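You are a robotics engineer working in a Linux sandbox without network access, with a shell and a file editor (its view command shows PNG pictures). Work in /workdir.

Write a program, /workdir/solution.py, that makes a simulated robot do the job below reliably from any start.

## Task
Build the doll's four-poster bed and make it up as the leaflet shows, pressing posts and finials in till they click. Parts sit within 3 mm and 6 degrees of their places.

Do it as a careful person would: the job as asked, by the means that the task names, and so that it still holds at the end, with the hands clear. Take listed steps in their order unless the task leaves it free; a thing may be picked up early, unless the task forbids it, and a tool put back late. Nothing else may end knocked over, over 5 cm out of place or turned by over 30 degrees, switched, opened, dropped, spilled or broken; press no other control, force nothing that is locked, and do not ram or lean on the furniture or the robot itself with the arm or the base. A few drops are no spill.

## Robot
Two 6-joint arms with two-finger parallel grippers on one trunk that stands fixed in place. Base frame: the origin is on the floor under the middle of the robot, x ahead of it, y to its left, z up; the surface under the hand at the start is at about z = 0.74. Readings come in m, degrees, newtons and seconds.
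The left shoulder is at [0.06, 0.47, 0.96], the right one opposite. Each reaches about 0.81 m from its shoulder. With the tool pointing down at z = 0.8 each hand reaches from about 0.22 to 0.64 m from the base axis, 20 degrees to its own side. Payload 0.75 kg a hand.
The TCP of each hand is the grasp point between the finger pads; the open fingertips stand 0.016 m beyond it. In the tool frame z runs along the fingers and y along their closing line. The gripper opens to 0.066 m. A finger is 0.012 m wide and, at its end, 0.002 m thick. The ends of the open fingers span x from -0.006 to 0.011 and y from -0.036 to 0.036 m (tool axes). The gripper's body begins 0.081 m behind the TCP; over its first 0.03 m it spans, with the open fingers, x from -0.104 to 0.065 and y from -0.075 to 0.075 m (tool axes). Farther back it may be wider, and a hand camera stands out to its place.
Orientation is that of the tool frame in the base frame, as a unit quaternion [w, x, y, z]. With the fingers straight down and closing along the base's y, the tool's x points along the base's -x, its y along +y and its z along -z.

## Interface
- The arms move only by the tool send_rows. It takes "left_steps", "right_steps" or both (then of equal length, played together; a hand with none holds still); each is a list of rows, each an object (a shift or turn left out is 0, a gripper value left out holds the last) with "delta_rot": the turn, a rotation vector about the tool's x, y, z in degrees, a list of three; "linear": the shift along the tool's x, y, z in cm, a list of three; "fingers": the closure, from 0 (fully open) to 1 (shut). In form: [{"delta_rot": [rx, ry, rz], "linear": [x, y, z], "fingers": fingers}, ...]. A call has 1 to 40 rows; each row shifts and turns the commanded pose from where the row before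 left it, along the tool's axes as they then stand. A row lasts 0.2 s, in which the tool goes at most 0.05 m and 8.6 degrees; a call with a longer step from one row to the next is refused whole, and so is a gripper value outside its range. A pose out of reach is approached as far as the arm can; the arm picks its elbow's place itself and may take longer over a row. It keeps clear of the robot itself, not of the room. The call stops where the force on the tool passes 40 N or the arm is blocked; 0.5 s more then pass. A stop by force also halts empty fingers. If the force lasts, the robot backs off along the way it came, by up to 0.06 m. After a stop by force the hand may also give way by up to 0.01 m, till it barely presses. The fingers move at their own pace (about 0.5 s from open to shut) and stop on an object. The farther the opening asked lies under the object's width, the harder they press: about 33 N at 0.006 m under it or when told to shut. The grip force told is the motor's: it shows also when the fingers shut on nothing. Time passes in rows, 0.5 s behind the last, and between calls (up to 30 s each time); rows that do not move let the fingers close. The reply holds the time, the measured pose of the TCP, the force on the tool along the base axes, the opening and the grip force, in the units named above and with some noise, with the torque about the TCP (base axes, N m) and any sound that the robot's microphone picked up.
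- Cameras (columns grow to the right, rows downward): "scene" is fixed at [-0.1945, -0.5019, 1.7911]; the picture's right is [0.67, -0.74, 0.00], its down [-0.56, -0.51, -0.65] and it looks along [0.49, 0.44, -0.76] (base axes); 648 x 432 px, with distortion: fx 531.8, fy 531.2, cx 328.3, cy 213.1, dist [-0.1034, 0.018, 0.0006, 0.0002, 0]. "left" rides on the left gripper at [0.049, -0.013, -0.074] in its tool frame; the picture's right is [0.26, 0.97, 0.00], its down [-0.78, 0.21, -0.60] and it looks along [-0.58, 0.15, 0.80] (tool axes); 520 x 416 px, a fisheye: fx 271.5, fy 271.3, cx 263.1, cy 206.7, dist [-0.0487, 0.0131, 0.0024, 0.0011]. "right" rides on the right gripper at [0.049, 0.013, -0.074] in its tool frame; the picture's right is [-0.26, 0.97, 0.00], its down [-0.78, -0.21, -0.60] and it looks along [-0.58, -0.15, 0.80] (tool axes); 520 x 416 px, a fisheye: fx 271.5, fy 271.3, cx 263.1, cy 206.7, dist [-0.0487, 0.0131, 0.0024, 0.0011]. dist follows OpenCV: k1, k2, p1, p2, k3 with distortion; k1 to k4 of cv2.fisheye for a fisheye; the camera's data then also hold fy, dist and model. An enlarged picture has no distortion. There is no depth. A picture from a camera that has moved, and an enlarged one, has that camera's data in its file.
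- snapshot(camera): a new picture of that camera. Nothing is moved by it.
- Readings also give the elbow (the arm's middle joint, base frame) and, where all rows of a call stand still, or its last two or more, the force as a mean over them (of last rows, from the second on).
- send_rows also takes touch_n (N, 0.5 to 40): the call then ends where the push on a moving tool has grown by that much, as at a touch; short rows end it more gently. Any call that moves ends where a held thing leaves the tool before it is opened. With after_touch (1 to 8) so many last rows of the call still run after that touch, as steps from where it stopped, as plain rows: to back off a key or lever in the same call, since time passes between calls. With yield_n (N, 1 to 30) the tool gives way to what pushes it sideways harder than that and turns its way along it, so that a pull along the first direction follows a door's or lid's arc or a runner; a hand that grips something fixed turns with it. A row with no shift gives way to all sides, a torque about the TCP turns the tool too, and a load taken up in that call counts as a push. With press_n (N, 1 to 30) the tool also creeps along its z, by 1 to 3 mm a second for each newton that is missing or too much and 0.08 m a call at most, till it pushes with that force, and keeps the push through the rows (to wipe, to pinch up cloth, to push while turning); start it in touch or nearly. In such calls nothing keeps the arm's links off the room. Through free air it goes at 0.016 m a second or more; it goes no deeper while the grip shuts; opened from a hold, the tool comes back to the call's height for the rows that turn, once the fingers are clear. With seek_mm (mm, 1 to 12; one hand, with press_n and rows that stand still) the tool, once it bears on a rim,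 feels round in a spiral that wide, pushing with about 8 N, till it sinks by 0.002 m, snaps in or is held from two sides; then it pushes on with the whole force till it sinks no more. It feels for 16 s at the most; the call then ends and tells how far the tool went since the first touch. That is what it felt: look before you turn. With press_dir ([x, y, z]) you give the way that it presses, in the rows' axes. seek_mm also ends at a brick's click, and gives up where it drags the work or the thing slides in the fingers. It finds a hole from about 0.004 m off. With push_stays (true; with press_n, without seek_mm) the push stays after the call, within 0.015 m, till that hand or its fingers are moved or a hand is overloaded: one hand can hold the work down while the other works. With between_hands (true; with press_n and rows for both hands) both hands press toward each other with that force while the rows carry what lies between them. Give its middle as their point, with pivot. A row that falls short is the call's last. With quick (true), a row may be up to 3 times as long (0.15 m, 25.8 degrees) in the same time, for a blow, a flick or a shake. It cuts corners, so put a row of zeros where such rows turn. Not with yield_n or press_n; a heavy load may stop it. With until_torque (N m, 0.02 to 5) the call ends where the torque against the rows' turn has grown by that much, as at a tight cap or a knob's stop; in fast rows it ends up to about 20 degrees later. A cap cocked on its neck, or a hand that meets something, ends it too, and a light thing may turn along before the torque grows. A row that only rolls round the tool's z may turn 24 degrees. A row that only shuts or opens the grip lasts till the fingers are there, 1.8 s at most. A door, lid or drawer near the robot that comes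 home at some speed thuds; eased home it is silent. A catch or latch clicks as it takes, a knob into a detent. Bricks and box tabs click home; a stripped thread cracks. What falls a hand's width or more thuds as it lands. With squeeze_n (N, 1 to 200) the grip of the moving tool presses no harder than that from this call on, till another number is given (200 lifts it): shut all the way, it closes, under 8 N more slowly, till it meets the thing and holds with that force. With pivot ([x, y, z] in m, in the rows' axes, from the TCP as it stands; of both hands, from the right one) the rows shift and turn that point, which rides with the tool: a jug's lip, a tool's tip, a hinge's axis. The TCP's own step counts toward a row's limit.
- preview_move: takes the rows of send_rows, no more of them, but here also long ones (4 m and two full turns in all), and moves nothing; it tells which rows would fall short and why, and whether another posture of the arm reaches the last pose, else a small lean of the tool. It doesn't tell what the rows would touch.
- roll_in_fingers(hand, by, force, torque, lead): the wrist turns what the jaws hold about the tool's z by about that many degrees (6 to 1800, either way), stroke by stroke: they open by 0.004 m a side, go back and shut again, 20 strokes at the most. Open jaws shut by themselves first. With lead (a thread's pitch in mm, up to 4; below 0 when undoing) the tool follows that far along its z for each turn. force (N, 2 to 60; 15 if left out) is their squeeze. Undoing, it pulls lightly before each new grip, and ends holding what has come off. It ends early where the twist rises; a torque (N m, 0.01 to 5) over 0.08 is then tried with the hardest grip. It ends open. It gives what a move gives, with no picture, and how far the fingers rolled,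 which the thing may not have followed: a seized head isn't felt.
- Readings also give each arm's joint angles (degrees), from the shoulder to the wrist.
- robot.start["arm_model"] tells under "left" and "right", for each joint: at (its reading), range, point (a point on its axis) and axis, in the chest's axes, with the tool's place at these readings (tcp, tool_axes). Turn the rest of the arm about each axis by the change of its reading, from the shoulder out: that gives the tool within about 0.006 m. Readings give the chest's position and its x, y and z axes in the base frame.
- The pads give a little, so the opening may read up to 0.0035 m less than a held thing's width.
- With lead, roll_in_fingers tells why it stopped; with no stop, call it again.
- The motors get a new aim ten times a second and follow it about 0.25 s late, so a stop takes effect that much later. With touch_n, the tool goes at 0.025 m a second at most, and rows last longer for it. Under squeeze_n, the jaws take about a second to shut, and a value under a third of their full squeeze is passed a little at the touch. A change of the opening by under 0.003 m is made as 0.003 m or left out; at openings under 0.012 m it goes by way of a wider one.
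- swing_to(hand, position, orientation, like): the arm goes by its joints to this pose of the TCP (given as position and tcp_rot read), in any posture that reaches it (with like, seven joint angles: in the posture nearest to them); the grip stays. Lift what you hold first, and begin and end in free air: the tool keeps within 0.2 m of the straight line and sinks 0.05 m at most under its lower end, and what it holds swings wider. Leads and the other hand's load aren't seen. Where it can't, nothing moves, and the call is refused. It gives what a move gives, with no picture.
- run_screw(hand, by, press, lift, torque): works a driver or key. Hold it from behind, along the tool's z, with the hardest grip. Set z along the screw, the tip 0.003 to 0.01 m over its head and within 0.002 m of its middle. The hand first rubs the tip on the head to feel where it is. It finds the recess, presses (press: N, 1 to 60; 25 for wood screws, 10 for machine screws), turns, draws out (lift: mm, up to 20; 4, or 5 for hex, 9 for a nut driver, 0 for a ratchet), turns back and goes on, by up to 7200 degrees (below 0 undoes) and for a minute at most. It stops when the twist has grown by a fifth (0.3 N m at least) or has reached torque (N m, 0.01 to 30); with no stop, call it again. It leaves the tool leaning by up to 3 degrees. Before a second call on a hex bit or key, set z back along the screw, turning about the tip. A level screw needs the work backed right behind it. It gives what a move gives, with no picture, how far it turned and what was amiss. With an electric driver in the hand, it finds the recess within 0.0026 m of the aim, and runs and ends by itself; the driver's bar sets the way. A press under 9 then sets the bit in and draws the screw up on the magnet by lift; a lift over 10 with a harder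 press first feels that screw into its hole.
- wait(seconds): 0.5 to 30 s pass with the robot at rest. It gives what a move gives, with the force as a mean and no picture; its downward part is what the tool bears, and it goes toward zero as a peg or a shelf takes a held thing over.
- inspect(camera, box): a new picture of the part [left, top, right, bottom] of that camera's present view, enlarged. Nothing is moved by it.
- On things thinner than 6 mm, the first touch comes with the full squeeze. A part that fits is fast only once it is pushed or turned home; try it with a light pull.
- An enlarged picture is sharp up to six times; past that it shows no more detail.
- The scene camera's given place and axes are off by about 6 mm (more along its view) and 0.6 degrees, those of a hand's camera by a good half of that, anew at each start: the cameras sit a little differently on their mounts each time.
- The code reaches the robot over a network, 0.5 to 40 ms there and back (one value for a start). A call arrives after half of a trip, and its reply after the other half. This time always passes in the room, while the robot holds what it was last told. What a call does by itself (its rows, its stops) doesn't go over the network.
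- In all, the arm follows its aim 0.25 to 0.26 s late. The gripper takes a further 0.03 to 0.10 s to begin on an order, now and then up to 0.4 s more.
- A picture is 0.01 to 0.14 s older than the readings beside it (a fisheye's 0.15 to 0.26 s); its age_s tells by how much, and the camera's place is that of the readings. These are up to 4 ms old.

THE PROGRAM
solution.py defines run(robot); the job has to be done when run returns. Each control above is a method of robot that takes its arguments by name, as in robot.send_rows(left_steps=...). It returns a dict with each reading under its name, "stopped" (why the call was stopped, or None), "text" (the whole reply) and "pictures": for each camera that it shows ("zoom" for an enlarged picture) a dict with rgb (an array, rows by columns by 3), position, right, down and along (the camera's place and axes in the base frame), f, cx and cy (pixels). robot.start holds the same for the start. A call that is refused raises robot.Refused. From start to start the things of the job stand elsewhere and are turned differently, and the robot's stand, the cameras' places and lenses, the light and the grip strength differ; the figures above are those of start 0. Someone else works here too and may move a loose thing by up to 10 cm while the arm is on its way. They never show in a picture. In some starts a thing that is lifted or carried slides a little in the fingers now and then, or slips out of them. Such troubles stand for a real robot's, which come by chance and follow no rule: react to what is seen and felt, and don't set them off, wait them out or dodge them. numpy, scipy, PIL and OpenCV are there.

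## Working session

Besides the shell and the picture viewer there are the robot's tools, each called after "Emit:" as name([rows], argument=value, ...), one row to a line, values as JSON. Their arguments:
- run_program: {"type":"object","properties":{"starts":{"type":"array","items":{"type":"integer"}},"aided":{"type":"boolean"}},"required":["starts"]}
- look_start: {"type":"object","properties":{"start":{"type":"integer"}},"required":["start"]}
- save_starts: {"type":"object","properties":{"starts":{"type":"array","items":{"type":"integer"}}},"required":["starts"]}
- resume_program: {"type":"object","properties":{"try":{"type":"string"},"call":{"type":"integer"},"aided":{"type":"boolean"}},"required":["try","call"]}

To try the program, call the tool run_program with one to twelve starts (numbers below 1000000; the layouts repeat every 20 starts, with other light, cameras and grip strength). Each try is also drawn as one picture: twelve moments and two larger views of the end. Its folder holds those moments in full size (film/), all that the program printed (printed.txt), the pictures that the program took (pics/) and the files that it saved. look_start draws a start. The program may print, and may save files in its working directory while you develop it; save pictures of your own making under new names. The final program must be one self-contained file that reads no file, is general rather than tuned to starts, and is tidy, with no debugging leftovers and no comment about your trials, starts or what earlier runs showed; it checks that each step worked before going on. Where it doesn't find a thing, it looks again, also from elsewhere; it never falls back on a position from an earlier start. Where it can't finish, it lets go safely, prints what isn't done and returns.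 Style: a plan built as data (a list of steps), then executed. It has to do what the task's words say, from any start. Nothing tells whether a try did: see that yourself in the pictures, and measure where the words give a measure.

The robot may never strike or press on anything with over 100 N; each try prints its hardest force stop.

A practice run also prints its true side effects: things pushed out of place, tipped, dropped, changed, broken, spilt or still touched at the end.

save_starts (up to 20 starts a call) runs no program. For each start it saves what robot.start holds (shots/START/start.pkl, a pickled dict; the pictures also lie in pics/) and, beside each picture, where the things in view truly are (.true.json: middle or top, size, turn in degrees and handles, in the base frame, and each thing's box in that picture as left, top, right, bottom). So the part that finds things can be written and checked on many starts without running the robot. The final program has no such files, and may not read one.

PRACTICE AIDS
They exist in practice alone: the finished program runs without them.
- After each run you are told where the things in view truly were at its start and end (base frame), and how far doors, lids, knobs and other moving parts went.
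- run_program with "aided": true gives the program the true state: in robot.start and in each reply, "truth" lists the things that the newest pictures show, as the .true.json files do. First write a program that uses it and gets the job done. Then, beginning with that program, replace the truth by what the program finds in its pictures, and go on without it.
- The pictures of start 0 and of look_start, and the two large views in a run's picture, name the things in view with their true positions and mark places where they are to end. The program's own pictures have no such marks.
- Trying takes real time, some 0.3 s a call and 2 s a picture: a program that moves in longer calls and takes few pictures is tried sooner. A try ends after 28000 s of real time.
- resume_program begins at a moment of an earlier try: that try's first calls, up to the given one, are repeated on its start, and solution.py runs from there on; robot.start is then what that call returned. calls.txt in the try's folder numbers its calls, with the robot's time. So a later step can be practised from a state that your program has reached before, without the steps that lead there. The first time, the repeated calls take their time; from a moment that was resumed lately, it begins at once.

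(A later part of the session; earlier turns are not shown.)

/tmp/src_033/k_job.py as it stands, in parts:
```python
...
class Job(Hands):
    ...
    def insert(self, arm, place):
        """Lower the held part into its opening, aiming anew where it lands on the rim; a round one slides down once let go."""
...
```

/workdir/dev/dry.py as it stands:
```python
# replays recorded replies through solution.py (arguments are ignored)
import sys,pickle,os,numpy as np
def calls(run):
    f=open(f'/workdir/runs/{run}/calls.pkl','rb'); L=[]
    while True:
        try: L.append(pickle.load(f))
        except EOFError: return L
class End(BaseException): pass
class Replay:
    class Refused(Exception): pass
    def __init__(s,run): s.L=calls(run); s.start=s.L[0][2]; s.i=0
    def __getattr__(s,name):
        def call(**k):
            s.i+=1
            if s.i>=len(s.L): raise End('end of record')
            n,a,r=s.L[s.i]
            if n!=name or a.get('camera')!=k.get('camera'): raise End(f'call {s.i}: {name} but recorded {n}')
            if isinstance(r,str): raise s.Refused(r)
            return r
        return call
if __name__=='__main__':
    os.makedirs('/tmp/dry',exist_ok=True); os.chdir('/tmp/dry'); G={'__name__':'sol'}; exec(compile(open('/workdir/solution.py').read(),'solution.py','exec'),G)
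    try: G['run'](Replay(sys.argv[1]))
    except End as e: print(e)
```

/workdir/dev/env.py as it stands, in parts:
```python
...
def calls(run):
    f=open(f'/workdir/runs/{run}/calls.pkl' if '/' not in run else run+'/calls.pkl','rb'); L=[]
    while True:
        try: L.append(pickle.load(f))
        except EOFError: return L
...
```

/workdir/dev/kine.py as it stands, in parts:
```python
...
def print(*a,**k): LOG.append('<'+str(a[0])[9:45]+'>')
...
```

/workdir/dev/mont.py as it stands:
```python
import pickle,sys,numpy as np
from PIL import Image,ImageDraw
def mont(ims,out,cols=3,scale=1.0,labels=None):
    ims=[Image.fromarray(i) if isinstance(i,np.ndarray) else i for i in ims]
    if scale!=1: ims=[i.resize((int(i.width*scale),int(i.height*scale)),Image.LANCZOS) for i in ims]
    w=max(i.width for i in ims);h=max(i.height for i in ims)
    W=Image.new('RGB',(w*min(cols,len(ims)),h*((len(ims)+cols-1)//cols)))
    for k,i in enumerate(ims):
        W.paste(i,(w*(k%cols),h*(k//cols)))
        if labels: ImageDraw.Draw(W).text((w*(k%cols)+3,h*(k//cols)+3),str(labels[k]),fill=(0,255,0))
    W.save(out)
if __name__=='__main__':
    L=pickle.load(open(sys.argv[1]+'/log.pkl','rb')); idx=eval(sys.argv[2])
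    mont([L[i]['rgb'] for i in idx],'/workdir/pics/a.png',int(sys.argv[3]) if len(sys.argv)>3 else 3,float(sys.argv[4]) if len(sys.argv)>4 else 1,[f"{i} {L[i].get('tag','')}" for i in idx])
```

```bash
cd /workdir; awk '/DUMP survey/,0' runs/033_start85/log.txt | cut -c1-250 | grep -v "surveyed" | awk '/DUMP 03_/,0' | head -120
```

```text
DUMP 03_footboard call 266
[266 418] real 1829 cpu 87
[329 596] TROUBLE the mattress is nowhere to be seen
[389 767] TROUBLE the mattress is nowhere to be seen
[449 942] TROUBLE the mattress is nowhere to be seen
[509 1113] TROUBLE the mattress is nowhere to be seen
[569 1294] TROUBLE the mattress is nowhere to be seen
[629 1479] TROUBLE the mattress is nowhere to be seen
[684 1623] examined 0.64 mattress@[130.9 334.8  11.1] yaw54.7 tilt4.3 (true [131 335   9] 55 0)
[684 1623] plan left 0.36 False 21 20
[688 1637] seen 0.68 mattress@[131.2 335.3  10.9] yaw-125.4 tilt4.2 (true [131 335   9] 55 0)
[691 1640] seen 0.75 mattress@[131.2 335.3  10.9] yaw-125.4 tilt4.2 (true [131 335   9] 55 0)
[696 1646] gripped 0.6mm 56.4mm 56.0mm
[699 1648] in hand 0.72 mattress@[130.7 334.7  35.7] yaw-125.5 tilt0.7 (true [131 335  34] 54 0) bed@[53.7  0.3 25. ] yaw0.2 tilt0.0 (true [54  0 25] 0 0)
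[702 1655] in hand 0.82 mattress@[-79.6  38.   24.7] yaw179.9 tilt1.3 (true [-79  37  25] 0 1) bed@[53.7  0.3 25. ] yaw0.2 tilt0.0
[703 1658] brought [-0.3  0.5  0.7] [-0.22 -0.16  0.11] [-2.3  2.6  2.6]
[711 1672] examined 0.63 mattress@[-80.6  40.1   9.6] yaw179.8 tilt0.5 (true [-80  40   9] 0 0)
[711 1672] plan right 3.45 True 30 34
[715 1687] seen 0.90 mattress@[-80.9  40.1   8.7] yaw0.2 tilt0.4 (true [-80  40   9] 0 0)
[718 1690] seen 0.96 mattress@[-80.9  40.1   8.7] yaw0.2 tilt0.4 (true [-80  40   9] 0 0)
[723 1696] gripped 3.4mm 55.9mm 56.0mm
[726 1699] in hand 0.86 mattress@[-87.3  33.7  27.9] yaw0.3 tilt1.4 (true [-87  34  28] 0 1) bed@[54.   0.4 25. ] yaw0.2 tilt0.0
[733 1722] in hand 0.72 mattress@[71.5  1.2 83.6] yaw0.2 tilt13.7 (true [71  2 84] 0 16) bed@[53.7  0.3 25. ] yaw0.2 tilt0.0 (true [54  0 25] 0 0)
[742 1731] align 0.69 [-0.9 -0.4 -1.8] [ 0.54  0.7  -0.26] changed [ 0.  -0.2 -0. ] [ 0.38  0.9  -0.13] mattress@[70.3 -0.  67.9] yaw-0.2 tilt15.3 (true [70  0 68] 0 18) bed@[53.6  0.3 25. ] yaw0.2 tilt0.0 (true [54  0 25] 0 0)
[748 1740] settled 1.9mm [-1.5 -0.9  4.9] [-0.22  0.31  0.24]
[749 1741] brought [0.1 0.2 1.9] [ 0.2  -0.    0.06] [-0.5 -1.4  3.6]
[754 1745] check 0.84 [ 1.5  0.4 -0.6] [0.05 3.29 0.46] mattress@[75.1  0.6 47.5] yaw0.7 tilt3.3 (true [74  0 48] 1 0) bed@[52.1  0.1 25. ] yaw0.2 tilt0.0 (true [52  0 25] 0 0)
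DUMP 04_mattress call 754
[754 1745] real 4838 cpu 470
[760 1756] examined 0.64 pillow@[-116.9  372.2    7.5] yaw86.0 tilt1.2 (true [-117  372    6] 265 0)
[760 1756] plan left 0.12 False 1 0
[764 1773] seen 0.75 pillow@[-117.   372.5    7. ] yaw85.6 tilt0.9 (true [-117  372    6] 265 0)
[767 1776] seen 0.74 pillow@[-117.   372.5    6.9] yaw85.4 tilt0.8 (true [-117  372    6] 265 0)
[769 1779] gripped 1.0mm 24.8mm 26.0mm
[772 1782] in hand 0.74 pillow@[-116.1  372.8   32.4] yaw84.9 tilt0.1 (true [-116  372   32] 265 0) bed@[52.1  0.1 25. ] yaw0.2 tilt0.0 (true [52  0 25] 0 0)
[775 1790] in hand 0.59 pillow@[-120.3   79.2   21.4] yaw-149.9 tilt0.6 (true [-120   79   21] 30 1) bed@[52.1  0.1 25. ] yaw0.2 tilt0.0 (true [52  0 25] 0 0)
[776 1792] brought [ 0.2 -1.5  2.3] [-0.28 -0.32  0.12] [-0.3  1.1  0.4]
[784 1802] examined 0.56 pillow@[-119.7   78.3    7.2] yaw-151.1 tilt3.4 (true [-120   78    6] 30 0)
[784 1802] plan right 2.39 True 39 40
[788 1812] seen 0.63 pillow@[-119.6   78.2    7. ] yaw-150.2 tilt2.6 (true [-120   78    6] 30 0)
[791 1815] seen 0.71 pillow@[-119.6   78.3    7. ] yaw-150.1 tilt2.5 (true [-120   78    6] 30 0)
[795 1820] gripped 0.6mm 44.6mm 45.7mm
[798 1823] in hand 0.77 pillow@[-118.7   77.6   32.9] yaw-150.0 tilt1.1 (true [-119   77   32] 30 0) bed@[52.3 -0.1 25. ] yaw0.2 tilt0.0
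[805 1839] in hand 0.67 pillow@[73.1 49.7 81. ] yaw-179.9 tilt1.0 (true [73 50 81] 0 1) bed@[52.2  0.  25. ] yaw0.3 tilt0.0 (true [52  0 25] 0 0)
[814 1848] align 0.60 [2.4 1.7 3.3] [-0.88 -0.2   0.25] changed [ 0.  -0.1  0.3] [-0.33 -0.2   0.13] pillow@[75.4 46.4 70.3] yaw-179.5 tilt0.9 (true [75 46 70] 1 1) bed@[52.3  0.2 25. ] yaw0.3 tilt0.0 (true [52  0 25] 0 0)
[820 1855] settled 0.9mm [0.2 0.8 1.4] [-0.34 -0.11  0.18]
[825 1859] check 0.85 [-0.1  0.9  0.4] [-0.84  0.14  0.01] pillow@[73.  45.3 63.4] yaw-179.6 tilt0.8 (true [73 45 63] 0 0) bed@[52.4 -0.1 25. ] yaw0.4 tilt0.0 (true [52  0 25] 0 0)
DUMP 05_pillow call 825
[825 1859] real 5114 cpu 495
[832 1874] examined 0.45 quilt@[ 10.  249.    4.6] yaw158.3 tilt0.1 (true [ 10 249   4] 158 0)
[832 1874] plan left 0.18 False 10 10
[836 1893] seen 0.47 quilt@[ 10.1 249.    4.6] yaw-21.6 tilt0.8 (true [ 10 249   4] 158 0)
[839 1896] seen 0.43 quilt@[ 10.  248.9   4.6] yaw-21.6 tilt0.7 (true [ 10 249   4] 158 0)
[843 1901] gripped 0.5mm 55.2mm 56.0mm
[846 1903] in hand 0.47 quilt@[ 10.5 247.8  30.7] yaw-22.0 tilt0.9 (true [ 10 248  30] 158 0) bed@[52.3 -0.2 25. ] yaw0.4 tilt0.0 (true [52  0 25] 0 0)
[850 1914] in hand 0.47 quilt@[-83.1  78.7  19.3] yaw-0.5 tilt0.2 (true [-83  78  20] 179 1) bed@[52.3 -0.2 25. ] yaw0.4 tilt0.0
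[851 1916] brought [ 1.3 -0.1  0.7] [-0.21 -0.13  0.04] [-0.5  0.3  1.9]
[859 1926] examined 0.46 quilt@[-78.8  79.7   4.9] yaw0.0 tilt0.1 (true [-79  80   4] 180 0)
[859 1926] plan right 2.37 True 30 30
[864 1948] seen 0.57 quilt@[-78.8  79.7   5. ] yaw180.0 tilt0.2 (true [-79  80   4] 180 0)
[867 1952] seen 0.49 quilt@[-78.8  79.6   5. ] yaw180.0 tilt0.2 (true [-79  80   4] 180 0)
[871 1957] gripped 0.9mm 54.7mm 56.0mm
[874 1959] in hand 0.59 quilt@[-78.9  79.2  30.2] yaw-179.8 tilt0.6 (true [-79  79  30] 180 0) bed@[52.3 -0.3 25. ] yaw0.3 tilt0.0
[880 1971] in hand 0.59 quilt@[ 74.6 -12.5  80.6] yaw-179.7 tilt4.6 (true [ 75 -12  80] 180 4) bed@[52.  -0.2 25. ] yaw0.3 tilt0.0 (true [52  0 25] 0 0)
[889 1981] align 0.56 [-1.3 -0.9 -1. ] [-0.67 -0.22 -0.35] changed [-0.5 -0.1 -0.2] [-0.12 -0.05 -0.01] quilt@[ 71.3 -17.3  66.5] yaw180.0 tilt4.3 (true [ 71 -17  66] 180 4) bed@[52.  -0.2 25. ] yaw0.3 tilt0.0 (true [52  0 25] 0 0)
[895 1990] settled 0.8mm [0.5 0.3 1.9] [-0.26 -0.    0.22]
[900 1994] check 0.69 [0.4 0.4 0.4] [ 0.03 -0.47  0.38] quilt@[ 73.4 -15.8  61.9] yaw-179.3 tilt0.5 (true [ 74 -16  61] 181 0) bed@[51.9 -0.1 25. ] yaw0.3 tilt0.0 (true [52  0 25] 0 0)
DUMP 06_quilt call 900
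[900 1994] real 5520 cpu 535
[906 2008] examined 0.86 post@[  95.1 -164.9   59.3] yaw0.3 tilt0.1 (true [  95 -165   59] 0 0)
[906 2008] plan right 0.58 True 50 50
[910 2018] seen 0.36 post@[  94.8 -165.    59.8] yaw-29.7 tilt0.1 (true [  95 -165   59] 0 0)
[913 2021] seen 0.34 post@[  94.7 -165.    60.2] yaw-30.2 tilt0.2 (true [  95 -165   59] 0 0)
[916 2024] gripped 0.8mm 9.4mm 10.0mm
[919 2027] in hand 0.65 post@[  94.1 -164.5   87.7] yaw-29.6 tilt0.8 (true [  95 -164   85] 0 1) bed@[51.9  0.1 25. ] yaw0.3 tilt0.0 (true [52  0 25] 0 0)
[926 2044] in hand 0.82 post@[111.6 -66.8 118.6] yaw-0.5 tilt0.8 (true [112 -67 118] 30 1) bed@[52.  -0.2 25. ] yaw0.2 tilt0.0 (true [52  0 25] 0 0)
[927 2047] brought [-0.4 -0.6 -0.6] [-0.15  0.07  0.02] [ 3.6  4.1 -1.1]
[936 2054] align 0.68 [-1.5  0.6 -1.2] [-0.05  0.91  1.06] changed [ 0.4 -0.1 -0.6] [-0.07  0.09 -0.07] post@[108.7 -67.3 109.5] yaw1.3 tilt0.9 (true [109 -67 110] 32 1) bed@[52.  -0.1 25. ] yaw0.2 tilt0.0 (true [52  0 25] 0 0)
[939 2059] settled 0.4mm [0.1 0.2 2.2] [0.16 0.89 0.23]
[940 2060] brought [-0.2  0.6  0.6] [0.01 0.04 0.27] [ 1.  -0.1  0.9]
[943 2062] entered? 0.71 [-0.3  0.3 -5.3] [-0.27 -0.17  0.38] post@[108.9 -67.3 103.5] yaw0.5 tilt0.3 (true [109 -67 104] 31 0) bed@[52.1  0.1 25. ] yaw0.1 tilt0.0 (true [52  0 25] 0 0)
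[944 2065] brought [0.2 0.9 1.9] [-0.02 -0.24  0.41] [ 0.  -0.4  3.3]
[947 2068] press plan right 0.29 70
[954 2076] there 0.74 post@[109.3 -67.7  98.9] yaw0.1 tilt0.3 (true [109 -68  99] 22 0) bed@[52.  0. 25.] yaw0.2 tilt0.0 (true [52  0 25] 0 0)
[956 2080] over top 0.6mm
[957 2082] pressed 8 [-0.3  0.7  0.2] [ 0.2  -0.08  0.37] [1.  1.5 7.8] 0.0mm post@[109.3 -67.7  98.9] yaw0.1 tilt0.3 (true [109 -68  99] 22 0)
[958 2085] pressed 13 [-0.6  0.5 -0.6] [0.25 0.2  0.22] [ 0.3  0.4 11.8] 0.0mm post@[109.3 -67.7  98.9] yaw0.1 tilt0.3 (true [110 -68  99] 22 1)
  [959 2086.8] heard: snap
[959 2087] pressed 18 [-1.3  0.4 -1.8] [0.46 0.48 0.04] [-0.1  0.9 16.7] 0.0mm post@[109.3 -67.7  98.9] yaw0.1 tilt0.3 (true [110 -68  98] 22 1)
DUMP 07_post call 961
[961 2089] real 5956 cpu 552
[967 2102] examined 0.75 post@[  94.9 -222.7   59.2] yaw0.2 tilt0.0 (true [  95 -223   59] 0 0)
[967 2102] plan right 1.45 True 50 50
[971 2111] seen 0.35 post@[  94.8 -222.9   59.9] yaw-44.7 tilt0.1 (true [  95 -223   59] 0 0)
[974 2114] seen 0.31 post@[  94.7 -222.9   60. ] yaw-44.9 tilt0.2 (true [  95 -223   59] 0 0)
[979 2120] gripped 0.8mm 9.0mm 10.0mm
[982 2122] in hand 0.61 post@[  94.2 -222.4   87.8] yaw-44.0 tilt1.0 (true [  95 -222   85] 0 1) bed@[51.9  0.3 25. ] yaw0.3 tilt0.0 (true [52  0 25] 0 0)
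[989 2144] in hand 0.80 post@[105.7  74.5 120.7] yaw31.0 tilt0.9 (true [106  74 120] 75 0) bed@[52.   0.2 25. ] yaw0.2 tilt0.0 (true [52  0 25] 0 0)
[990 2147] brought [-0.6 -1.3 -2.3] [-0.18  0.57  0.05] [0.4 0.1 1.4]
[999 2154] align 0.56 [-1.  -0.8 -1.2] [-0.23  2.3   0.69] changed [-0.6 -1.  -0.7] [-0.49 -0.03 -0.05] post@[110.1  68.  109.5] yaw30.9 tilt2.3 (true [110  67 109] 75 3) bed@[52.   0.3 25. ] yaw0.2 tilt0.0 (true [52  0 25] 0 0)
[1003 2159] TROUBLE the right hand does not get where it should
[1012 2168] examined 48.9mm post@[111.7  68.1 150. ] yaw31.9 tilt13.7 (true [89 23 71] 90 72)
[1018 2184] examined 0.13 post@[108.7  67.   98.4] yaw0.2 tilt0.5 (true [89 23 71] 90 72)
[1028 2226] examined 0.15 post@[83.5 13.9 73.9] yaw-86.9 tilt103.4 (true [89 23 71] 90 72)
[1051 2327] examined 0.42 post@[34.8  1.6 49.4] yaw-128.0 tilt87.3 (true [89 23 71] 90 72)
[1051 2327] TROUBLE no grip brings the post to its place
[1057 2363] examined 0.42 post@[37.7  8.4 45.7] yaw-174.8 tilt89.0 (true [89 23 71] 90 72)
[1057 2363] TROUBLE no grip brings the post to its place
[1063 2402] examined 0.54 post@[39.8  9.3 42.7] yaw-176.1 tilt88.1 (true [89 23 71] 90 72)
[1063 2402] TROUBLE no grip brings the post to its place
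[1069 2440] examined 0.56 post@[39.9  8.7 42.8] yaw-177.1 tilt88.3 (true [89 23 71] 90 72)
[1069 2440] TROUBLE no grip brings the post to its place
[1075 2477] examined 0.54 post@[41.   2.3 42.8] yaw179.8 tilt89.4 (true [89 23 71] 90 72)
[1075 2477] TROUBLE no grip brings the post to its place
[1081 2519] examined 0.54 post@[42.4  2.6 39.9] yaw171.9 tilt94.9 (true [89 23 71] 90 72)
[1081 2519] TROUBLE no grip brings the post to its place
[1087 2553] examined 0.67 post@[42.   2.  39.9] yaw172.6 tilt94.6 (true [89 23 71] 90 72)
[1087 2553] TROUBLE no grip brings the post to its place
[1093 2580] examined 0.68 post@[41.9  1.9 39.6] yaw175.2 tilt93.2 (true [89 23 71] 90 72)
[1093 2580] TROUBLE no grip brings the post to its place
```

```bash
cd /workdir; cat dev/fits.py; ls runs/033_start98/fit_09[2-5]*; python3 dev/fits.py 033_start98 3 925 932 940 948 954 2>&1 | tail -3
```

```text
import sys,glob,cv2,numpy as np
sys.path.insert(0,'/workdir/dev')
from mont import mont
run=sys.argv[1]; ims=[];lab=[]
for n in sys.argv[3:]:
    im=cv2.imread(f'/workdir/runs/{run}/fit_{int(n):04d}.jpg')[...,::-1]
    for k in range(im.shape[1]//520): ims.append(np.ascontiguousarray(im[:,520*k:520*k+520])); lab.append(n)
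mont(ims,'/tmp/a.png',int(sys.argv[2]),min(1,1800/520/int(sys.argv[2])),lab)
runs/033_start98/fit_0925.jpg
runs/033_start98/fit_0929.jpg
runs/033_start98/fit_0932.jpg
runs/033_start98/fit_0940.jpg
runs/033_start98/fit_0948.jpg
runs/033_start98/fit_0954.jpg
```

View /tmp/a.png

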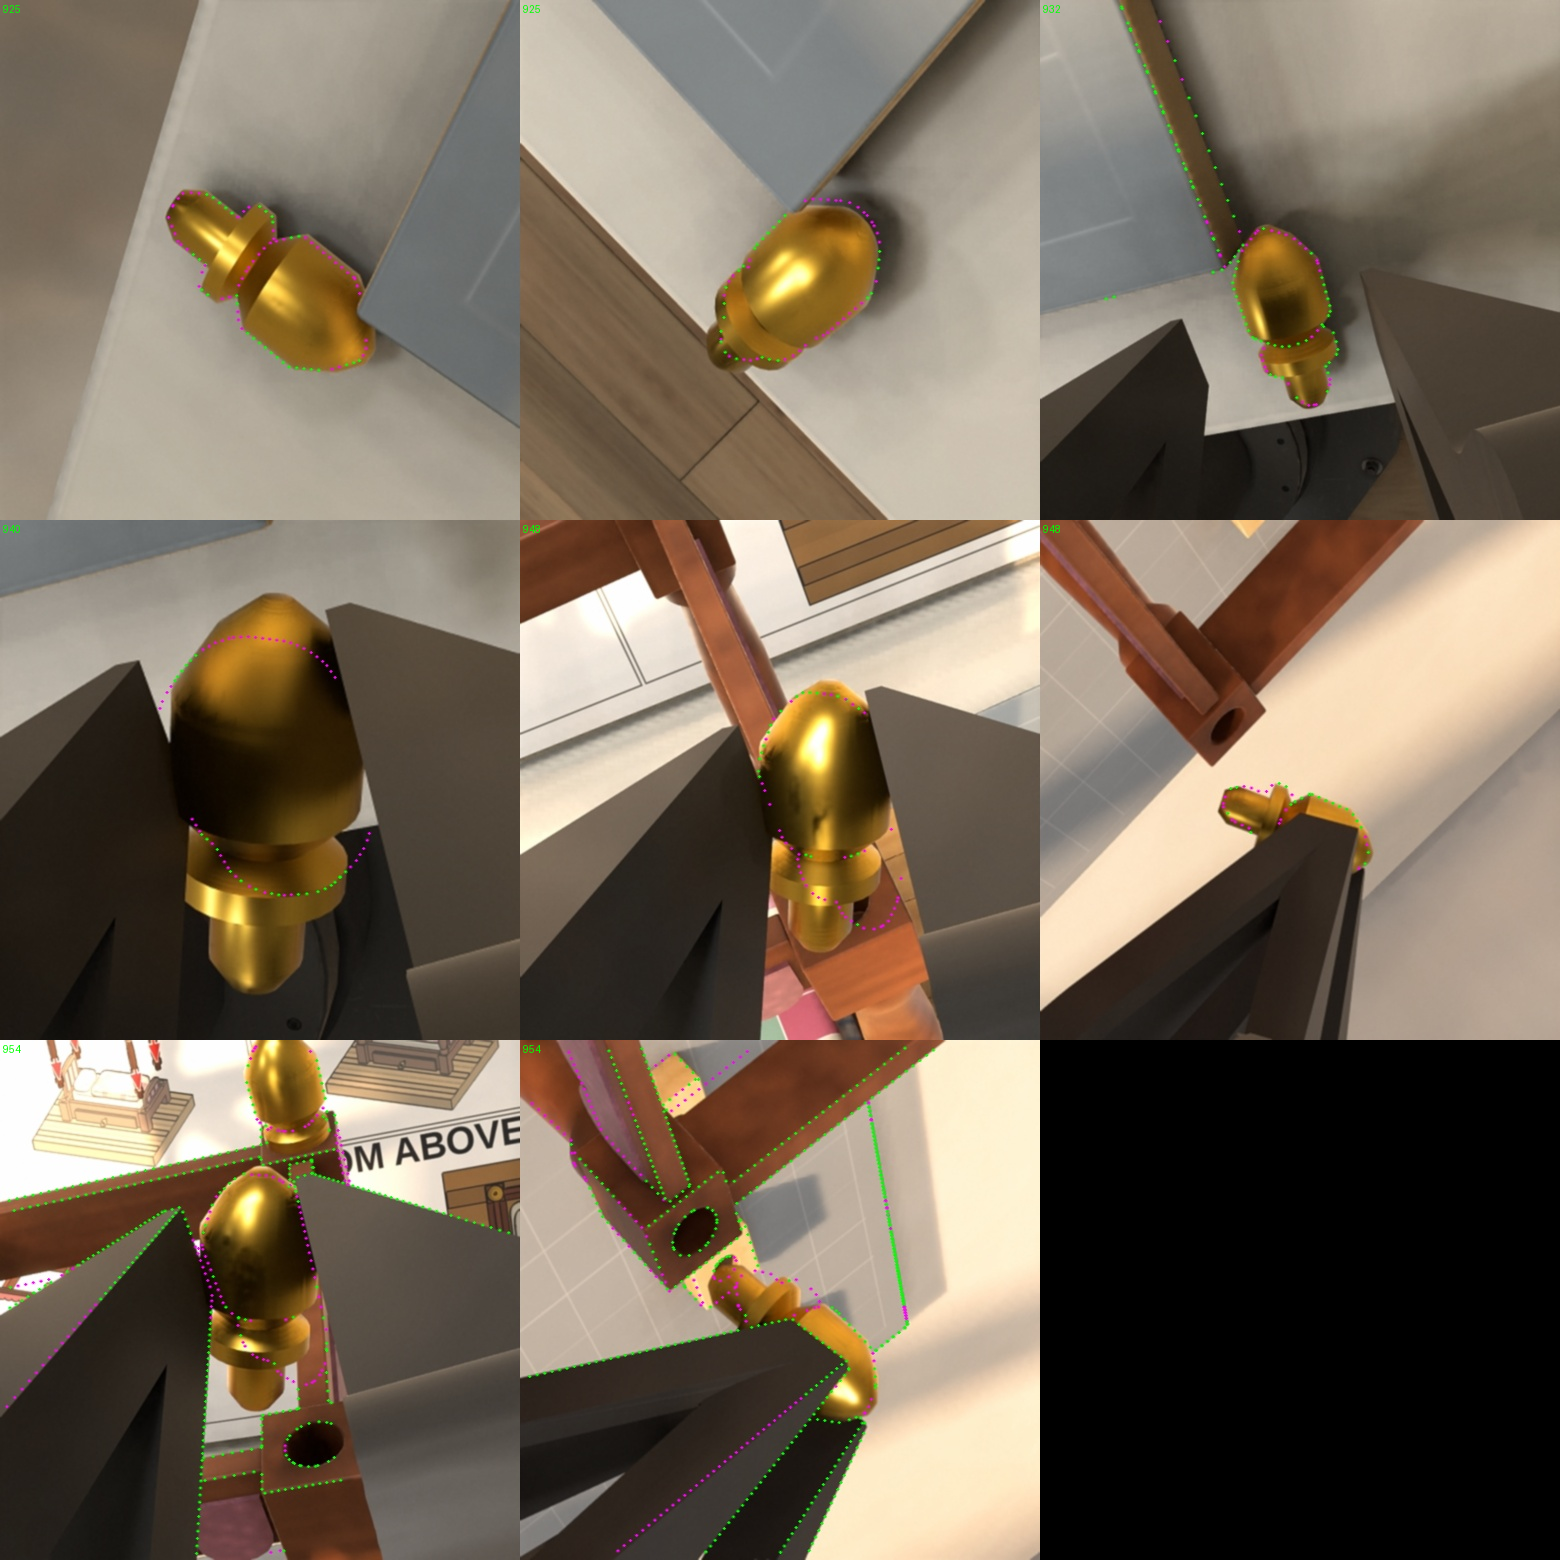

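```bash
cd /workdir; cat dev/env.py dev/at.py dev/peek.py | head -70; cat > /tmp/t1.py <<'EOF'
import sys; sys.path.insert(0,'/workdir/dev')
from env import *
import numpy as np
C=calls('033_start85')
for n in range(989,1008):
    name,k,r=C[n]
    rows=k.get('right_steps') or k.get('left_steps')
    s=''
    if rows: s=f"{'R' if 'right_steps' in k else 'L'} {len(rows)} rows "+str(np.round(np.sum([x.get('linear',[0,0,0]) for x in rows],0)*10,1))+str(np.round(np.sum([x.get('delta_rot',[0,0,0]) for x in rows],0),2))+str([x['fingers'] for x in rows if 'fingers' in x])
    if 'right_position' in r: print(n,name,s,r['right_position'],r['right_joint angles'],r['right_ft_force'],r['right_width'],r.get('stopped'))
    else: print(n,name)
EOF
python3 /tmp/t1.py
```

```text
import pickle,sys,json,glob,time,os
for f in sorted(glob.glob('/workdir/src/[a-z]_*.py')): exec(compile(open(f).read(),f,'exec'))
np.set_printoptions(precision=4,suppress=True,linewidth=200)
sys.path.insert(0,'/workdir/dev')
from mont import mont
def truth(start):
    T={}
    for c in ['scene','left','right']:
        for t in json.load(open(f'/workdir/shots/{start%20}/pics/000_{c}.true.json'))['things']: T[(t['name'],tuple(t['centre']))]=t
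    tr=list(T.values()); b=[t for t in tr if 'grey' in t['name']][0]['centre']
    return tr,np.array([b[0],b[1],0.749])
def readpose(p,O=0): return frame(p['position']-O,Rotation.from_matrix(np.c_[p['right'],p['down'],p['along']]).as_matrix())
def draw(v,bodies,fitted,k=1.5,reach=3):
    im=cv2.resize(v.rgb.astype(np.uint8),None,fx=k,fy=k,interpolation=cv2.INTER_CUBIC)
    P,u,n,m,o=outline(v,bodies,fitted,4)
    if not len(P): return im
    off,s=find_edges(v,u,n,m,reach)
    for j,x in enumerate(u): cv2.circle(im,tuple(((x+0.5)*k*16-8).astype(int)),12,(0,255,0) if abs(off[j])<1.2 and s[j]>.12 else (255,0,255),-1,cv2.LINE_AA,4)
    return im
def calls(run):
    f=open(f'/workdir/runs/{run}/calls.pkl' if '/' not in run else run+'/calls.pkl','rb'); L=[]
    while True:
        try: L.append(pickle.load(f))
        except EOFError: return L
def pics(run): return [(k,n,a,next(iter(r['pictures'].values()))) for k,(n,a,r) in enumerate(calls(run)) if n in('snapshot','inspect') and isinstance(r,dict)]
KIND={'linen trundle':'trundle','striped mattress':'mattress','patchwork quilt':'quilt','bed pillow':'pillow','canopy frame':'canopy','brass finial':'finial','bed post':'post','headboard':'headboard','footboard':'footboard'}
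LYING=frame([0,0,.0059],turn(Y,90))
def middle_of(kind): P=np.concatenate([s.points for s in SHAPES[kind]]); return (P.min(0)+P.max(0))/2
def survey(run):
    out=[]
    for d in pickle.load(open(f'/workdir/runs/{run}/survey.pkl','rb')):
        v=View(dict(rgb=d['rgb'],f=d['f'][0],fy=d['f'][1],cx=d['c'][0],cy=d['c'][1]),Body(local=d['cam'])); v.rgb=d['rgb'].astype(np.float32); v.mat=d['mat']
        out.append((v,d['centre'],hand_figure(d['hand'],d['T'],.066)))
    return out
def examined(kind):
    out=[]
    for f in sorted(glob.glob('/workdir/runs/*/examined.pkl')):
        for k,pose,vs,txt in pickle.load(open(f,'rb')):
            if k==kind:
                V=[]
                for d in vs:
                    v=View(dict(rgb=d['rgb'],f=d['f'][0],fy=d['f'][1],cx=d['c'][0],cy=d['c'][1]),Body(local=d['cam'])); v.rgb=d['rgb']; v.mat=d['mat']; V.append(v)
                out.append((pose,V,txt))
    return out
# offline: room state of a dump, with both arms at the readings of a later call.  usage: exec(open('dev/at.py').read()); R=room_at(run,tag,call)
exec(open('/workdir/dev/env.py').read())
def room_at(run,tag,call=None,src=None):
    D=pickle.load(open(f'/workdir/runs/{src or run}/'+('peek.pkl' if tag=='peek' else f'state_{tag}.pkl'),'rb'))
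    class F: start=D['start']
    R=Job(F); R.parts=[Part(d['kind']) for d in D['parts']]
    for p,d in zip(R.parts,D['parts']): p.__dict__.update(d); p.parent=R.bed if p.placed else None
    if 'bed' in D: R.bed.local,R.bed.doubt=D['bed']
    L=calls(run); n0=int(round(first_call(run)))
    for a,d in zip(R.arms,D['arms']):
        a.offsets.__dict__.update(d['o']); a.lead.__dict__.update(d['l']); a.camera.local=d['cam']; a.mat_tone=d['tone']; a.aim=d['aim']
        k=(call or D['n'])-n0
        while 'left_position' not in L[k][2]: k-=1
        a.read(L[k][2])
    R.L,R.n0=L,n0
    return R
def first_call(run): return len(open(f'/workdir/runs/{run}/calls.txt').read().strip().split('\n'))-(len(calls(run))-1)
# replays a run till the n-th call of a function and pickles the room -> /tmp/room.pkl  (usage: peek.py RUN func n)
import sys,os,pickle,numpy as np,io,contextlib
sys.path.insert(0,'/workdir/dev')
from dry import Replay,End
run,func,n=sys.argv[1],sys.argv[2],int(sys.argv[3]); os.makedirs('/tmp/dry',exist_ok=True); os.chdir('/tmp/dry')
G={'__name__':'sol'}; exec(compile(open(f'/workdir/runs/{run}/solution.py').read(),'solution.py','exec'),G); G['DEV']['draw']=False
owner=G if '.' not in func else G[func.split('.')[0]]; name=func.split('.')[-1]
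old=owner[name] if owner is G else getattr(owner,name); count=[0]
def hook(*a,**k):
989 inspect
990 send_rows R 4 rows [-10.9  13.8   9. ][-1.53 -1.36  0.5 ][] [0.5988, 0.0348, 0.8937] [46.3, 61.7, 0.0, 33.1, -18.8, 38.6, -151.7] [0.4, 0.1, 1.4] 0.009 None
991 send_rows R 2 rows [ 4.2 -3.5 -1.7][0.62 0.24 0.68][] [0.5995, 0.0364, 0.8944] [46.2, 62.3, 0.0, 32.0, -18.3, 38.7, -151.7] [2.0, 0.9, -0.3] 0.009 None
992 send_rows R 2 rows [ 0.6  0.  -0.3][-0.05 -0.34 -0.13][] [0.5992, 0.0361, 0.8943] [46.2, 62.9, 0.0, 30.4, -17.6, 40.3, -151.9] [-2.6, -1.9, -0.2] 0.009 None
993 send_rows R 2 rows [ 1.7 -1.  -0.3][ 0.19 -0.11 -1.05][] [0.5986, 0.0383, 0.8958] [46.2, 63.3, 0.0, 29.3, -16.5, 40.9, -153.9] [-4.6, -5.1, -0.2] 0.009 None
994 send_rows R 2 rows [-0.  -1.6  0.5][ 0.31 -0.44 -1.68][] [0.598, 0.039, 0.8959] [46.2, 63.7, 0.0, 28.4, -15.6, 41.7, -156.5] [-5.0, -5.5, 0.2] 0.009 None
995 send_rows R 2 rows [0.7 4.2 1. ][ 0.46 -0.15  1.16][] [0.6027, 0.0362, 0.8955] [45.6, 64.0, 0.0, 27.9, -14.7, 41.3, -156.7] [1.4, 1.5, 0.9] 0.009 None
996 send_rows R 2 rows [ 13.1  -2.8 -12.1][0.64 1.07 1.67][] [0.6018, 0.0356, 0.8948] [45.6, 64.0, 0.0, 27.8, -14.4, 41.8, -155.6] [4.3, 4.1, -0.7] 0.009 None
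997 wait  [0.6018, 0.0355, 0.895] [45.6, 64.0, 0.0, 27.8, -14.4, 41.8, -155.6] [4.7, 5.5, -1.3] 0.009 None
998 inspect
999 inspect
1000 send_rows R 2 rows [-12.3   1.2  11.2][-0.24 -1.1  -0.2 ][] [0.6024, 0.037, 0.897] [45.6, 64.6, 0.0, 26.3, -13.9, 42.4, -155.7] [-1.1, -0.6, 0.7] 0.009 None
1001 send_rows R 2 rows [ 0.8 -0.7 -0.1][ 0.16 -0.13 -0.94][] [0.6024, 0.0379, 0.892] [45.6, 65.5, 0.0, 25.3, -13.5, 42.7, -156.9] [2.3, 2.5, 0.2] 0.009 None
1002 send_rows R 2 rows [ 1.  -0.1 -0.5][-0.07 -0.3   0.64][] [0.6024, 0.0369, 0.8981] [45.5, 65.6, 0.0, 23.8, -13.1, 44.5, -157.0] [-3.9, -3.8, -0.5] 0.009 None
1003 send_rows R 2 rows [-0.2  0.3  0.6][-0.02 -0.29  0.37][] [0.6029, 0.0389, 0.9119] [45.5, 65.9, 0.0, 21.0, -12.3, 46.1, -157.4] [-6.6, -6.0, 1.9] 0.009 None
1004 send_rows R 3 rows [ 16.7  -3.5 -14.3][0.76 1.19 0.51][] [0.6037, 0.0411, 0.9356] [45.5, 68.3, 0.0, 12.1, -11.0, 51.0, -159.0] [-0.9, 0.7, 1.9] 0.009 None
1005 send_rows R 1 rows [0 0 0][0 0 0][0.696969696969697] [0.6038, 0.0413, 0.9466] [45.5, 66.1, 0.0, 14.9, -11.3, 49.7, -158.6] [-4.9, -3.6, 2.7] 0.02 None
1006 send_rows R 7 rows [ 34.1  -8.8 -61.6][0.98 2.51 0.62][] [0.5842, 0.0266, 0.973] [45.9, 51.0, 0.0, 39.5, -14.0, 40.4, -154.5] [4.6, 4.6, -0.6] 0.02 None
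1007 send_rows L 11 rows [-33.  -87.7 -99.1][-9.7   5.3  -2.43][] [0.5833, 0.026, 0.9704] [46.0, 50.9, 0.0, 40.0, -14.0, 40.4, -154.5] [5.0, 4.8, 0.6] 0.02 None
```

```bash
cd /workdir; awk '/DUMP 01_/,/DUMP 02_/' runs/033_start85/log.txt | cut -c1-200; echo; awk '/DUMP 01_/,/DUMP 02_/' runs/033_start99/log.txt | cut -c1-200
```

```text
DUMP 01_trundle call 83
[83 157] real 587 cpu 41
[89 168] examined 0.86 headboard@[-110.1  185.8   28.2] yaw0.1 tilt0.3 (true [-110  185   28] 0 0)
[89 168] plan left 0.86 True 45 45
[93 177] seen 0.87 headboard@[-109.8  185.9   28.4] yaw-0.1 tilt0.3 (true [-110  185   28] 0 0)
[96 180] seen 0.84 headboard@[-109.8  185.9   28.3] yaw-0.0 tilt0.3 (true [-110  185   28] 0 0)
[98 182] gripped 0.7mm 3.0mm 4.0mm
[101 185] in hand 0.91 headboard@[-110.9  187.3   52.5] yaw0.1 tilt1.9 (true [-111  186   51] 0 1) bed@[54.2 -0.2 25. ] yaw-0.0 tilt0.0
[109 211] in hand 0.96 headboard@[75.5 66.6 93.2] yaw89.3 tilt1.6 (true [76 67 92] 89 2) bed@[54.  -0.4 25. ] yaw-0.1 tilt0.0 (true [54  0 25] 0 0)
[110 214] brought [-1.3  0.7 -3.2] [-0.06  0.17 -0.1 ] [-0.6 -0.5  1.1]
[119 221] align 0.81 [-0.1 -0.2 -0.1] [ 0.13 -0.01 -0.34] changed [-0.   0.  -0.1] [ 0.22  0.09 -0.09] headboard@[75.  67.4 79.1] yaw89.6 tilt0.1 (true [75 68 78] 90 0) bed@[54.1 -0.4 25. ] yaw-0.1 ti
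[119 221] settled 0.3mm [-0.1 -0.2  1.9] [ 0.13 -0.01 -0.34]
[120 225] brought [ 0.9 -1.4  6.1] [-0.41 -0.37 -0.29] [-2.8  3.1  3.9]
[121 226] brought [-0.5 -0.9  1.2] [ 0.06  0.3  -0.16] [-0.5  1.2  0.6]
[127 231] settled 1.5mm [-0.8  0.4 -1.4] [0.42 0.73 0.35]
[128 233] brought [ 0.7 -0.7  2.7] [0.07 0.04 0.13] [ 0.7 -2.1  0.6]
[129 234] brought [ 0.2 -0.7 -4.8] [0.03 0.06 0.01] [ 2.9 -4.6 -2.1]
[143 253] align 0.67 [-0.2 -0.6  1.3] [-0.06  0.61  0.52] changed [-0.1 -0.1  0.4] [-0.41  0.26  0.11] headboard@[75.4 67.  80.5] yaw90.5 tilt0.6 (true [75 67 80] 90 1) bed@[54.3 -0.5 25. ] yaw0.0 til
[149 260] settled 0.9mm [-0.4  0.2 -0.1] [0.52 0.77 0.24]
[150 261] brought [ 1.2 -0.4  5.3] [-0.07 -0.25 -0.02] [ 1.5 -3.4  0.2]
[151 262] brought [-1.3  0.8 -4.1] [ 0.34  0.49 -0.01] [ 1.9 -1.2 -2. ]
[152 263] settled 0.4mm [0.1 0.1 2.3] [0.26 0.22 0.08]
[153 265] brought [ 1.4 -0.2  5.8] [-0.16 -0.21  0.28] [-1.2  0.3  3.5]
[154 266] brought [-0.5 -0.3 -1.6] [-0.06  0.25 -0.05] [ 2.8 -4.5 -1.8]
[164 282] align 0.80 [-0.6  0.2  1. ] [ 0.28  0.14 -0.42] changed [-0.5  0.1  0.4] [ 0.16 -0.06 -0.47] headboard@[74.3 68.  80.3] yaw89.7 tilt0.3 (true [74 69 79] 90 0) bed@[53.9 -0.1 25. ] yaw0.1 til
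[173 290] align 0.78 [-0.7  0.  -0.1] [-0.16  0.11  0.09] changed [0.1 0.2 0.3] [-0.06 -0.03 -0.01] headboard@[74.1 67.9 79.1] yaw90.2 tilt0.2 (true [74 69 78] 90 1) bed@[53.8 -0.2 25. ] yaw0.1 tilt0.
[179 298] settled 1.9mm [ 0.  -1.9  1.3] [-0.19  0.05 -0.29]
[180 299] brought [ 1.9 -2.1  6.7] [-0.35 -0.66 -0.18] [-1.3  1.   6. ]
[181 300] brought [ 0.7 -0.7 -0.4] [-0.36 -0.28  0.25] [ 3.5 -3.8 -2.1]
[187 306] settled 1.2mm [ 0.4 -1.1  1.6] [-0.23 -0.48 -0.13]
[188 308] brought [ 2.3 -4.   6.3] [-0.65 -0.6  -0.34] [-3.3  1.8  2.7]
[189 309] brought [-0.9  0.1 -1.5] [ 0.07  0.16 -0.35] [ 2.  -3.4 -2.3]
[203 327] align 0.63 [ 0.6 -0.6  0.1] [-0.11  0.56 -0.27] changed [ 0.2  0.2 -0.1] [0.04 0.2  0.16] headboard@[75.6 67.2 79.3] yaw89.9 tilt0.6 (true [75 68 78] 90 1) bed@[53.9 -0.3 25. ] yaw0.2 tilt0.
[209 335] settled 0.5mm [ 0.4 -0.   1.2] [-0.14  0.48 -0.25]
[210 336] brought [ 0.  -0.2  2.4] [-0.02  0.08 -0.24] [ 1.6 -1.7  1.4]
[213 337] entered? 0.62 [-0.  -0.2 -3.8] [ 0.07  0.01 -0.16] headboard@[74.5 67.5 73.4] yaw90.0 tilt0.1 (true [74 68 73] 90 0) bed@[53.8 -0.3 25. ] yaw0.2 tilt0.0 (true [54  0 25] 0 0)
[214 340] brought [-0.4  0.5  2. ] [ 0.12  0.16 -0.02] [0.  0.6 1.1]
[220 345] check 0.75 [-0.3 -0.   0.8] [ 3.77 -0.29  0.41] headboard@[74.  66.2 66.7] yaw90.6 tilt3.8 (true [74 67 66] 90 4) bed@[53.6  0.  25. ] yaw0.1 tilt0.0 (true [54  0 25] 0 0)
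DUMP 02_headboard call 220

DUMP 01_trundle call 81
[81 146] real 512 cpu 40
[87 158] examined 0.68 headboard@[-110.6  185.6   29.5] yaw0.3 tilt1.3 (true [-110  185   28] 0 0)
[87 158] plan left 0.79 True 45 45
[91 167] seen 0.83 headboard@[-110.2  185.1   29.8] yaw0.2 tilt1.0 (true [-110  185   28] 0 0)
[94 170] seen 0.78 headboard@[-110.1  185.2   29.8] yaw0.2 tilt1.0 (true [-110  185   28] 0 0)
[96 172] gripped 0.6mm 3.0mm 4.0mm
[99 175] in hand 0.88 headboard@[-109.7  186.9   52.2] yaw0.1 tilt2.3 (true [-110  185   51] 0 1) bed@[54.4 -0.3 25. ] yaw0.0 tilt0.0
[107 202] in hand 0.93 headboard@[78.4 67.  91.4] yaw89.6 tilt2.0 (true [78 67 90] 90 2) bed@[54. -0. 25.] yaw-0.1 tilt0.0 (true [54  0 25] 0 0)
[108 205] brought [-0.4 -0.1 -3.6] [ 0.32  0.37 -0.02] [ 3.9 -3.7 -1.6]
[117 211] align 0.84 [ 0.7 -0.4 -0.1] [ 0.35  0.58 -0.66] changed [ 0.3 -0.2  0. ] [ 0.12 -0.08 -0.28] headboard@[75.9 67.5 79.1] yaw89.3 tilt0.7 (true [76 68 78] 90 1) bed@[53.9  0.  25. ] yaw-0.0 ti
[123 219] settled 0.7mm [-0.5 -0.2  1.8] [0.25 0.8  0.22]
[124 220] brought [ 1.9 -3.1  6.6] [ 0.   -0.74 -0.4 ] [ 0.1 -1.1  7.8]
[125 221] brought [-0.4 -0.1 -2. ] [-0.15  0.2   0.08] [ 3.3 -2.7 -1.5]
[130 226] settled 0.3mm [ 0.2 -0.1  1.5] [-0.03  0.23  0.07]
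[131 228] brought [ 1.3 -1.2  5.2] [-0.07 -0.49 -0.09] [-1.4  0.9  3.8]
[132 228] brought [-0.6 -0.1 -3.2] [-0.16  0.47 -0.09] [ 3.9 -4.2 -1.1]
[146 245] align 0.74 [ 0.3 -0.3  1.3] [-0.11  0.88  0.6 ] changed [ 0.1 -0.4  0.3] [-0.33  0.11  0.63] headboard@[75.5 67.8 80.5] yaw90.7 tilt0.9 (true [76 68 80] 91 1) bed@[53.9 -0.1 25. ] yaw0.1 til
[155 254] align 0.74 [ 0.4 -0.3  1.3] [0.   0.88 0.45] changed [ 0.1 -0.   0.1] [-0.08  0.    0.07] headboard@[75.5 67.6 80.5] yaw90.6 tilt0.9 (true [76 68 80] 90 1) bed@[53.9 -0.1 25. ] yaw0.2 tilt0.
[161 261] settled 0.9mm [-0.7  0.2  1.1] [0.21 1.16 0.41]
[162 262] brought [ 0.6 -0.7  2.6] [ 0.04  0.11 -0.05] [ 0.7 -0.8  0.7]
[163 264] brought [-1.4  0.2 -2.5] [ 0.14  0.43 -0.08] [ 2.8 -3.5 -0.5]
[169 269] settled 0.8mm [0.6 0.3 2.4] [0.31 0.21 0.32]
[170 271] brought [ 0.9 -1.2  4.4] [-0.17 -0.32  0.18] [-1.4  0.5  4.4]
[171 272] brought [-1.   0.8 -3.1] [ 0.03  0.36 -0.07] [ 2.4 -3.2 -1.4]
[185 290] align 0.87 [ 0.2 -0.4 -0.1] [ 0.15 -0.16 -0.76] changed [0.3 0.4 0.3] [ 0.31 -0.7  -0.26] headboard@[74.7 67.5 79.1] yaw89.4 tilt0.2 (true [75 68 78] 90 0) bed@[53.8 -0.2 25. ] yaw0.2 tilt0.
[194 298] align 0.82 [ 0.3 -0.4  0.4] [ 0.02 -0.17 -0.44] changed [ 0.4 -0.1 -0.2] [ 0.09 -0.24 -0.22] headboard@[74.8 67.6 79.6] yaw89.7 tilt0.2 (true [75 68 79] 90 1) bed@[53.8 -0.1 25. ] yaw0.1 til
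[203 307] align 0.74 [-0.3 -0.3 -1.2] [-0.36 -0.26 -0.41] changed [ 0.   0.  -0.1] [ 0.08 -0.05 -0.13] headboard@[74.2 67.8 78. ] yaw89.7 tilt0.4 (true [74 68 77] 90 1) bed@[53.8 -0.1 25. ] yaw0.1 til
[205 310] settled 0.4mm [0.2 0.3 1.7] [-0.28 -0.19  0.02]
[206 311] brought [ 0.3 -0.1  0. ] [-0.25 -0.16  0.18] [-3.1  4.2  1.4]
[209 312] entered? 0.85 [ 0.3  0.2 -5.4] [-0.1  -0.17  0.29] headboard@[74.9 68.2 71.8] yaw90.4 tilt0.2 (true [75 69 71] 91 1) bed@[53.8 -0.1 25. ] yaw0.1 tilt0.0 (true [54  0 25] 0 0)
[210 315] brought [ 0.2 -0.5  2.4] [ 0.08 -0.01 -0.15] [-1.5  1.1  2.4]
[216 320] check 0.84 [ 0.1 -0.2  0.8] [ 0.34 -0.11  0.35] headboard@[74.4 67.6 66.8] yaw90.5 tilt0.4 (true [75 68 66] 90 0) bed@[53.5 -0.1 25. ] yaw0.2 tilt0.0 (true [54  0 25] 0 0)
DUMP 02_headboard call 216
```

```bash
cd /workdir; grep surveyed runs/033_start85/log.txt | cut -c1-150; cat dev/wide.py; cat dev/hv.py | head -40; cat dev/refit.py
```

```text
[36 80] surveyed 1.58 trundle@[-121.9   86.6    8.8] yaw69.1 tilt0.0
[36 80] surveyed 1.04 canopy@[  17.3 -321.1    8.5] yaw173.1 tilt0.1
[36 80] surveyed 1.05 quilt@[  9.7 249.7   4.5] yaw158.4 tilt0.0
[36 80] surveyed 0.0mm mattress@[   0.     0.  -990.9] yaw0.0 tilt0.0
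[36 80] surveyed 0.63 pillow@[-117.4  372.3    6. ] yaw87.3 tilt0.0
[36 80] surveyed 0.80 finial@[-150.3  199.1    6. ] yaw-130.8 tilt90.0
[36 80] surveyed 1.18 finial@[ -3.7 365.8   6. ] yaw98.6 tilt90.0
[36 80] surveyed 1.23 finial@[ -66.8 -357.9    6. ] yaw129.2 tilt90.0
[36 80] surveyed 1.16 finial@[ -42.2 -187.1    6. ] yaw-86.7 tilt90.0
# wide.py RUN COLS from to : overlays of the wide pictures that located an arm
exec(open('/workdir/dev/hv.py').read())
run=sys.argv[1]; L=calls(run); ims=[];lab=[]
rng=list(map(int,sys.argv[3:]))
for h in load_harvest(run):
    if h['part'] is None and any(a<=h['n']<=b for a,b in zip(rng[::2],rng[1::2])):
        d=h['views'][0]; v=View(next(iter(L[d['call']][2]['pictures'].values())),Body(local=d['cam'])); v.mat=d['mat']
        h['part']=0; h['tag']='x'; B,_=scene(h); fitted=[B[0],B[2]]+[p for p in B[3:] if getattr(p,'placed',0)]
        im=draw(v,B,fitted,1); ims.append(cv2.resize(im,(600,int(600*im.shape[0]/im.shape[1])))); lab.append(f"{h['n']} {d['hand']}")
mont(ims,'/tmp/a.png',int(sys.argv[2]),1,lab)
# offline: harvested fits as (record, views, bodies, part)
exec(open('/workdir/dev/env.py').read())
from scipy.spatial.transform import Rotation
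def load_harvest(run):
    f=open(f'/workdir/runs/{run}/harvest.pkl','rb'); H=[]
    while True:
        try: x=pickle.load(f); H+=x if isinstance(x,list) else [x]
        except EOFError: return H
def harvested(run,want):
    L=calls(run)
    H=load_harvest(run)
    for h in H:
        if h['part'] is None or not want(h['tag'],h['parts'][h['part']][0]): continue
        V=[]
        for d in h['views']:
            v=View(next(iter(L[d['call']][2]['pictures'].values())),Body(local=d['cam'])); v.mat=d['mat']; V.append(v)
            if h['tag']=='examine':
                hand=L[d['call']][1]['camera']; i=HANDS.index(hand); k=d['call']
                while hand+'_width' not in L[k][2]: k-=1
                mount=[inv(x['arms'][i][1])@w['cam'] for x in H for w in x['views'] if w['hand']==[hand]][0]
                v.blinds=hand_figure(hand,d['cam']@inv(mount),L[k][2][hand+'_width'])[:2]
        h['run']=run; h['O']=truth(int(run.split('start')[1]))[1]; yield h,V
def scene(h):
    P=[Part(k,pose,1) for k,pose,placed,carried in h['parts']]
    for p,(k,pose,placed,carried) in zip(P,h['parts']): p.placed=placed
    B=[Body(board_solids()),Body(surround_solids()),Part('bed',h['bed']),*P]
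    if h['tag']!='examine': B+=[b for hand,T,o in h['arms'] for b in hand_figure(hand,T,o)]
    return B,P[h['part']]
def true_of(h,part):
    L=[t for t in h['truth'] or [] if KIND.get(t['name'])==part.kind]
    if not L: return None
    t=min(L,key=lambda t:norm(np.array(t['centre'])-h['O']-part.centre)); return np.array(t['centre'])-h['O'],t['yaw']+90,t['tilt']
# refits every wide picture with a loose prior; tells how far that moves the camera and what it gains
exec(open('/workdir/dev/hv.py').read())
out=[]
for run in sys.argv[1:]:
    L=calls(run); rows=[]
    for h in load_harvest(run):
        if h['part'] is None:
            d=h['views'][0]; v=View(next(iter(L[d['call']][2]['pictures'].values())),Body(local=d['cam'])); v.mat=d['mat']
            h['part']=0; h['tag']='x'; B,_=scene(h); fitted=[B[0],B[2]]+[p for p in B[3:] if getattr(p,'placed',0)]
            c0=np.sum(list(fit([v],B,fitted,{v.camera:spread(.01,.001)},(0.4,))[1].values()),0)
            cov,c=fit([v],B,fitted,{v.camera:spread(4,1)},ROUGHLY[1:]); c1=np.sum(list(c.values()),0)
            pt=apply(d['cam'],[0,0,.17]); g=apply(v.camera.pose,[0,0,.17])-pt
            rows.append((h['n'],d['hand'][0][0],c0[0]/max(c0[1],1),c1[0]/max(c1[1],1),c0[1],norm(g)*1e3))
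    r=np.array([x[2:] for x in rows])
    print(run,len(rows),'ratio',np.percentile(r[:,0],[5,25,50]).round(2),'->',np.percentile(r[:,1],[5,25,50]).round(2),'shift',np.percentile(r[:,3],[50,75,95]).round(1))
    print('    ',' '.join(f'{n}{a}:{x:.2f}>{y:.2f}/{s:.0f}' for n,a,x,y,t,s in rows if y-x>.12),flush=True)
```

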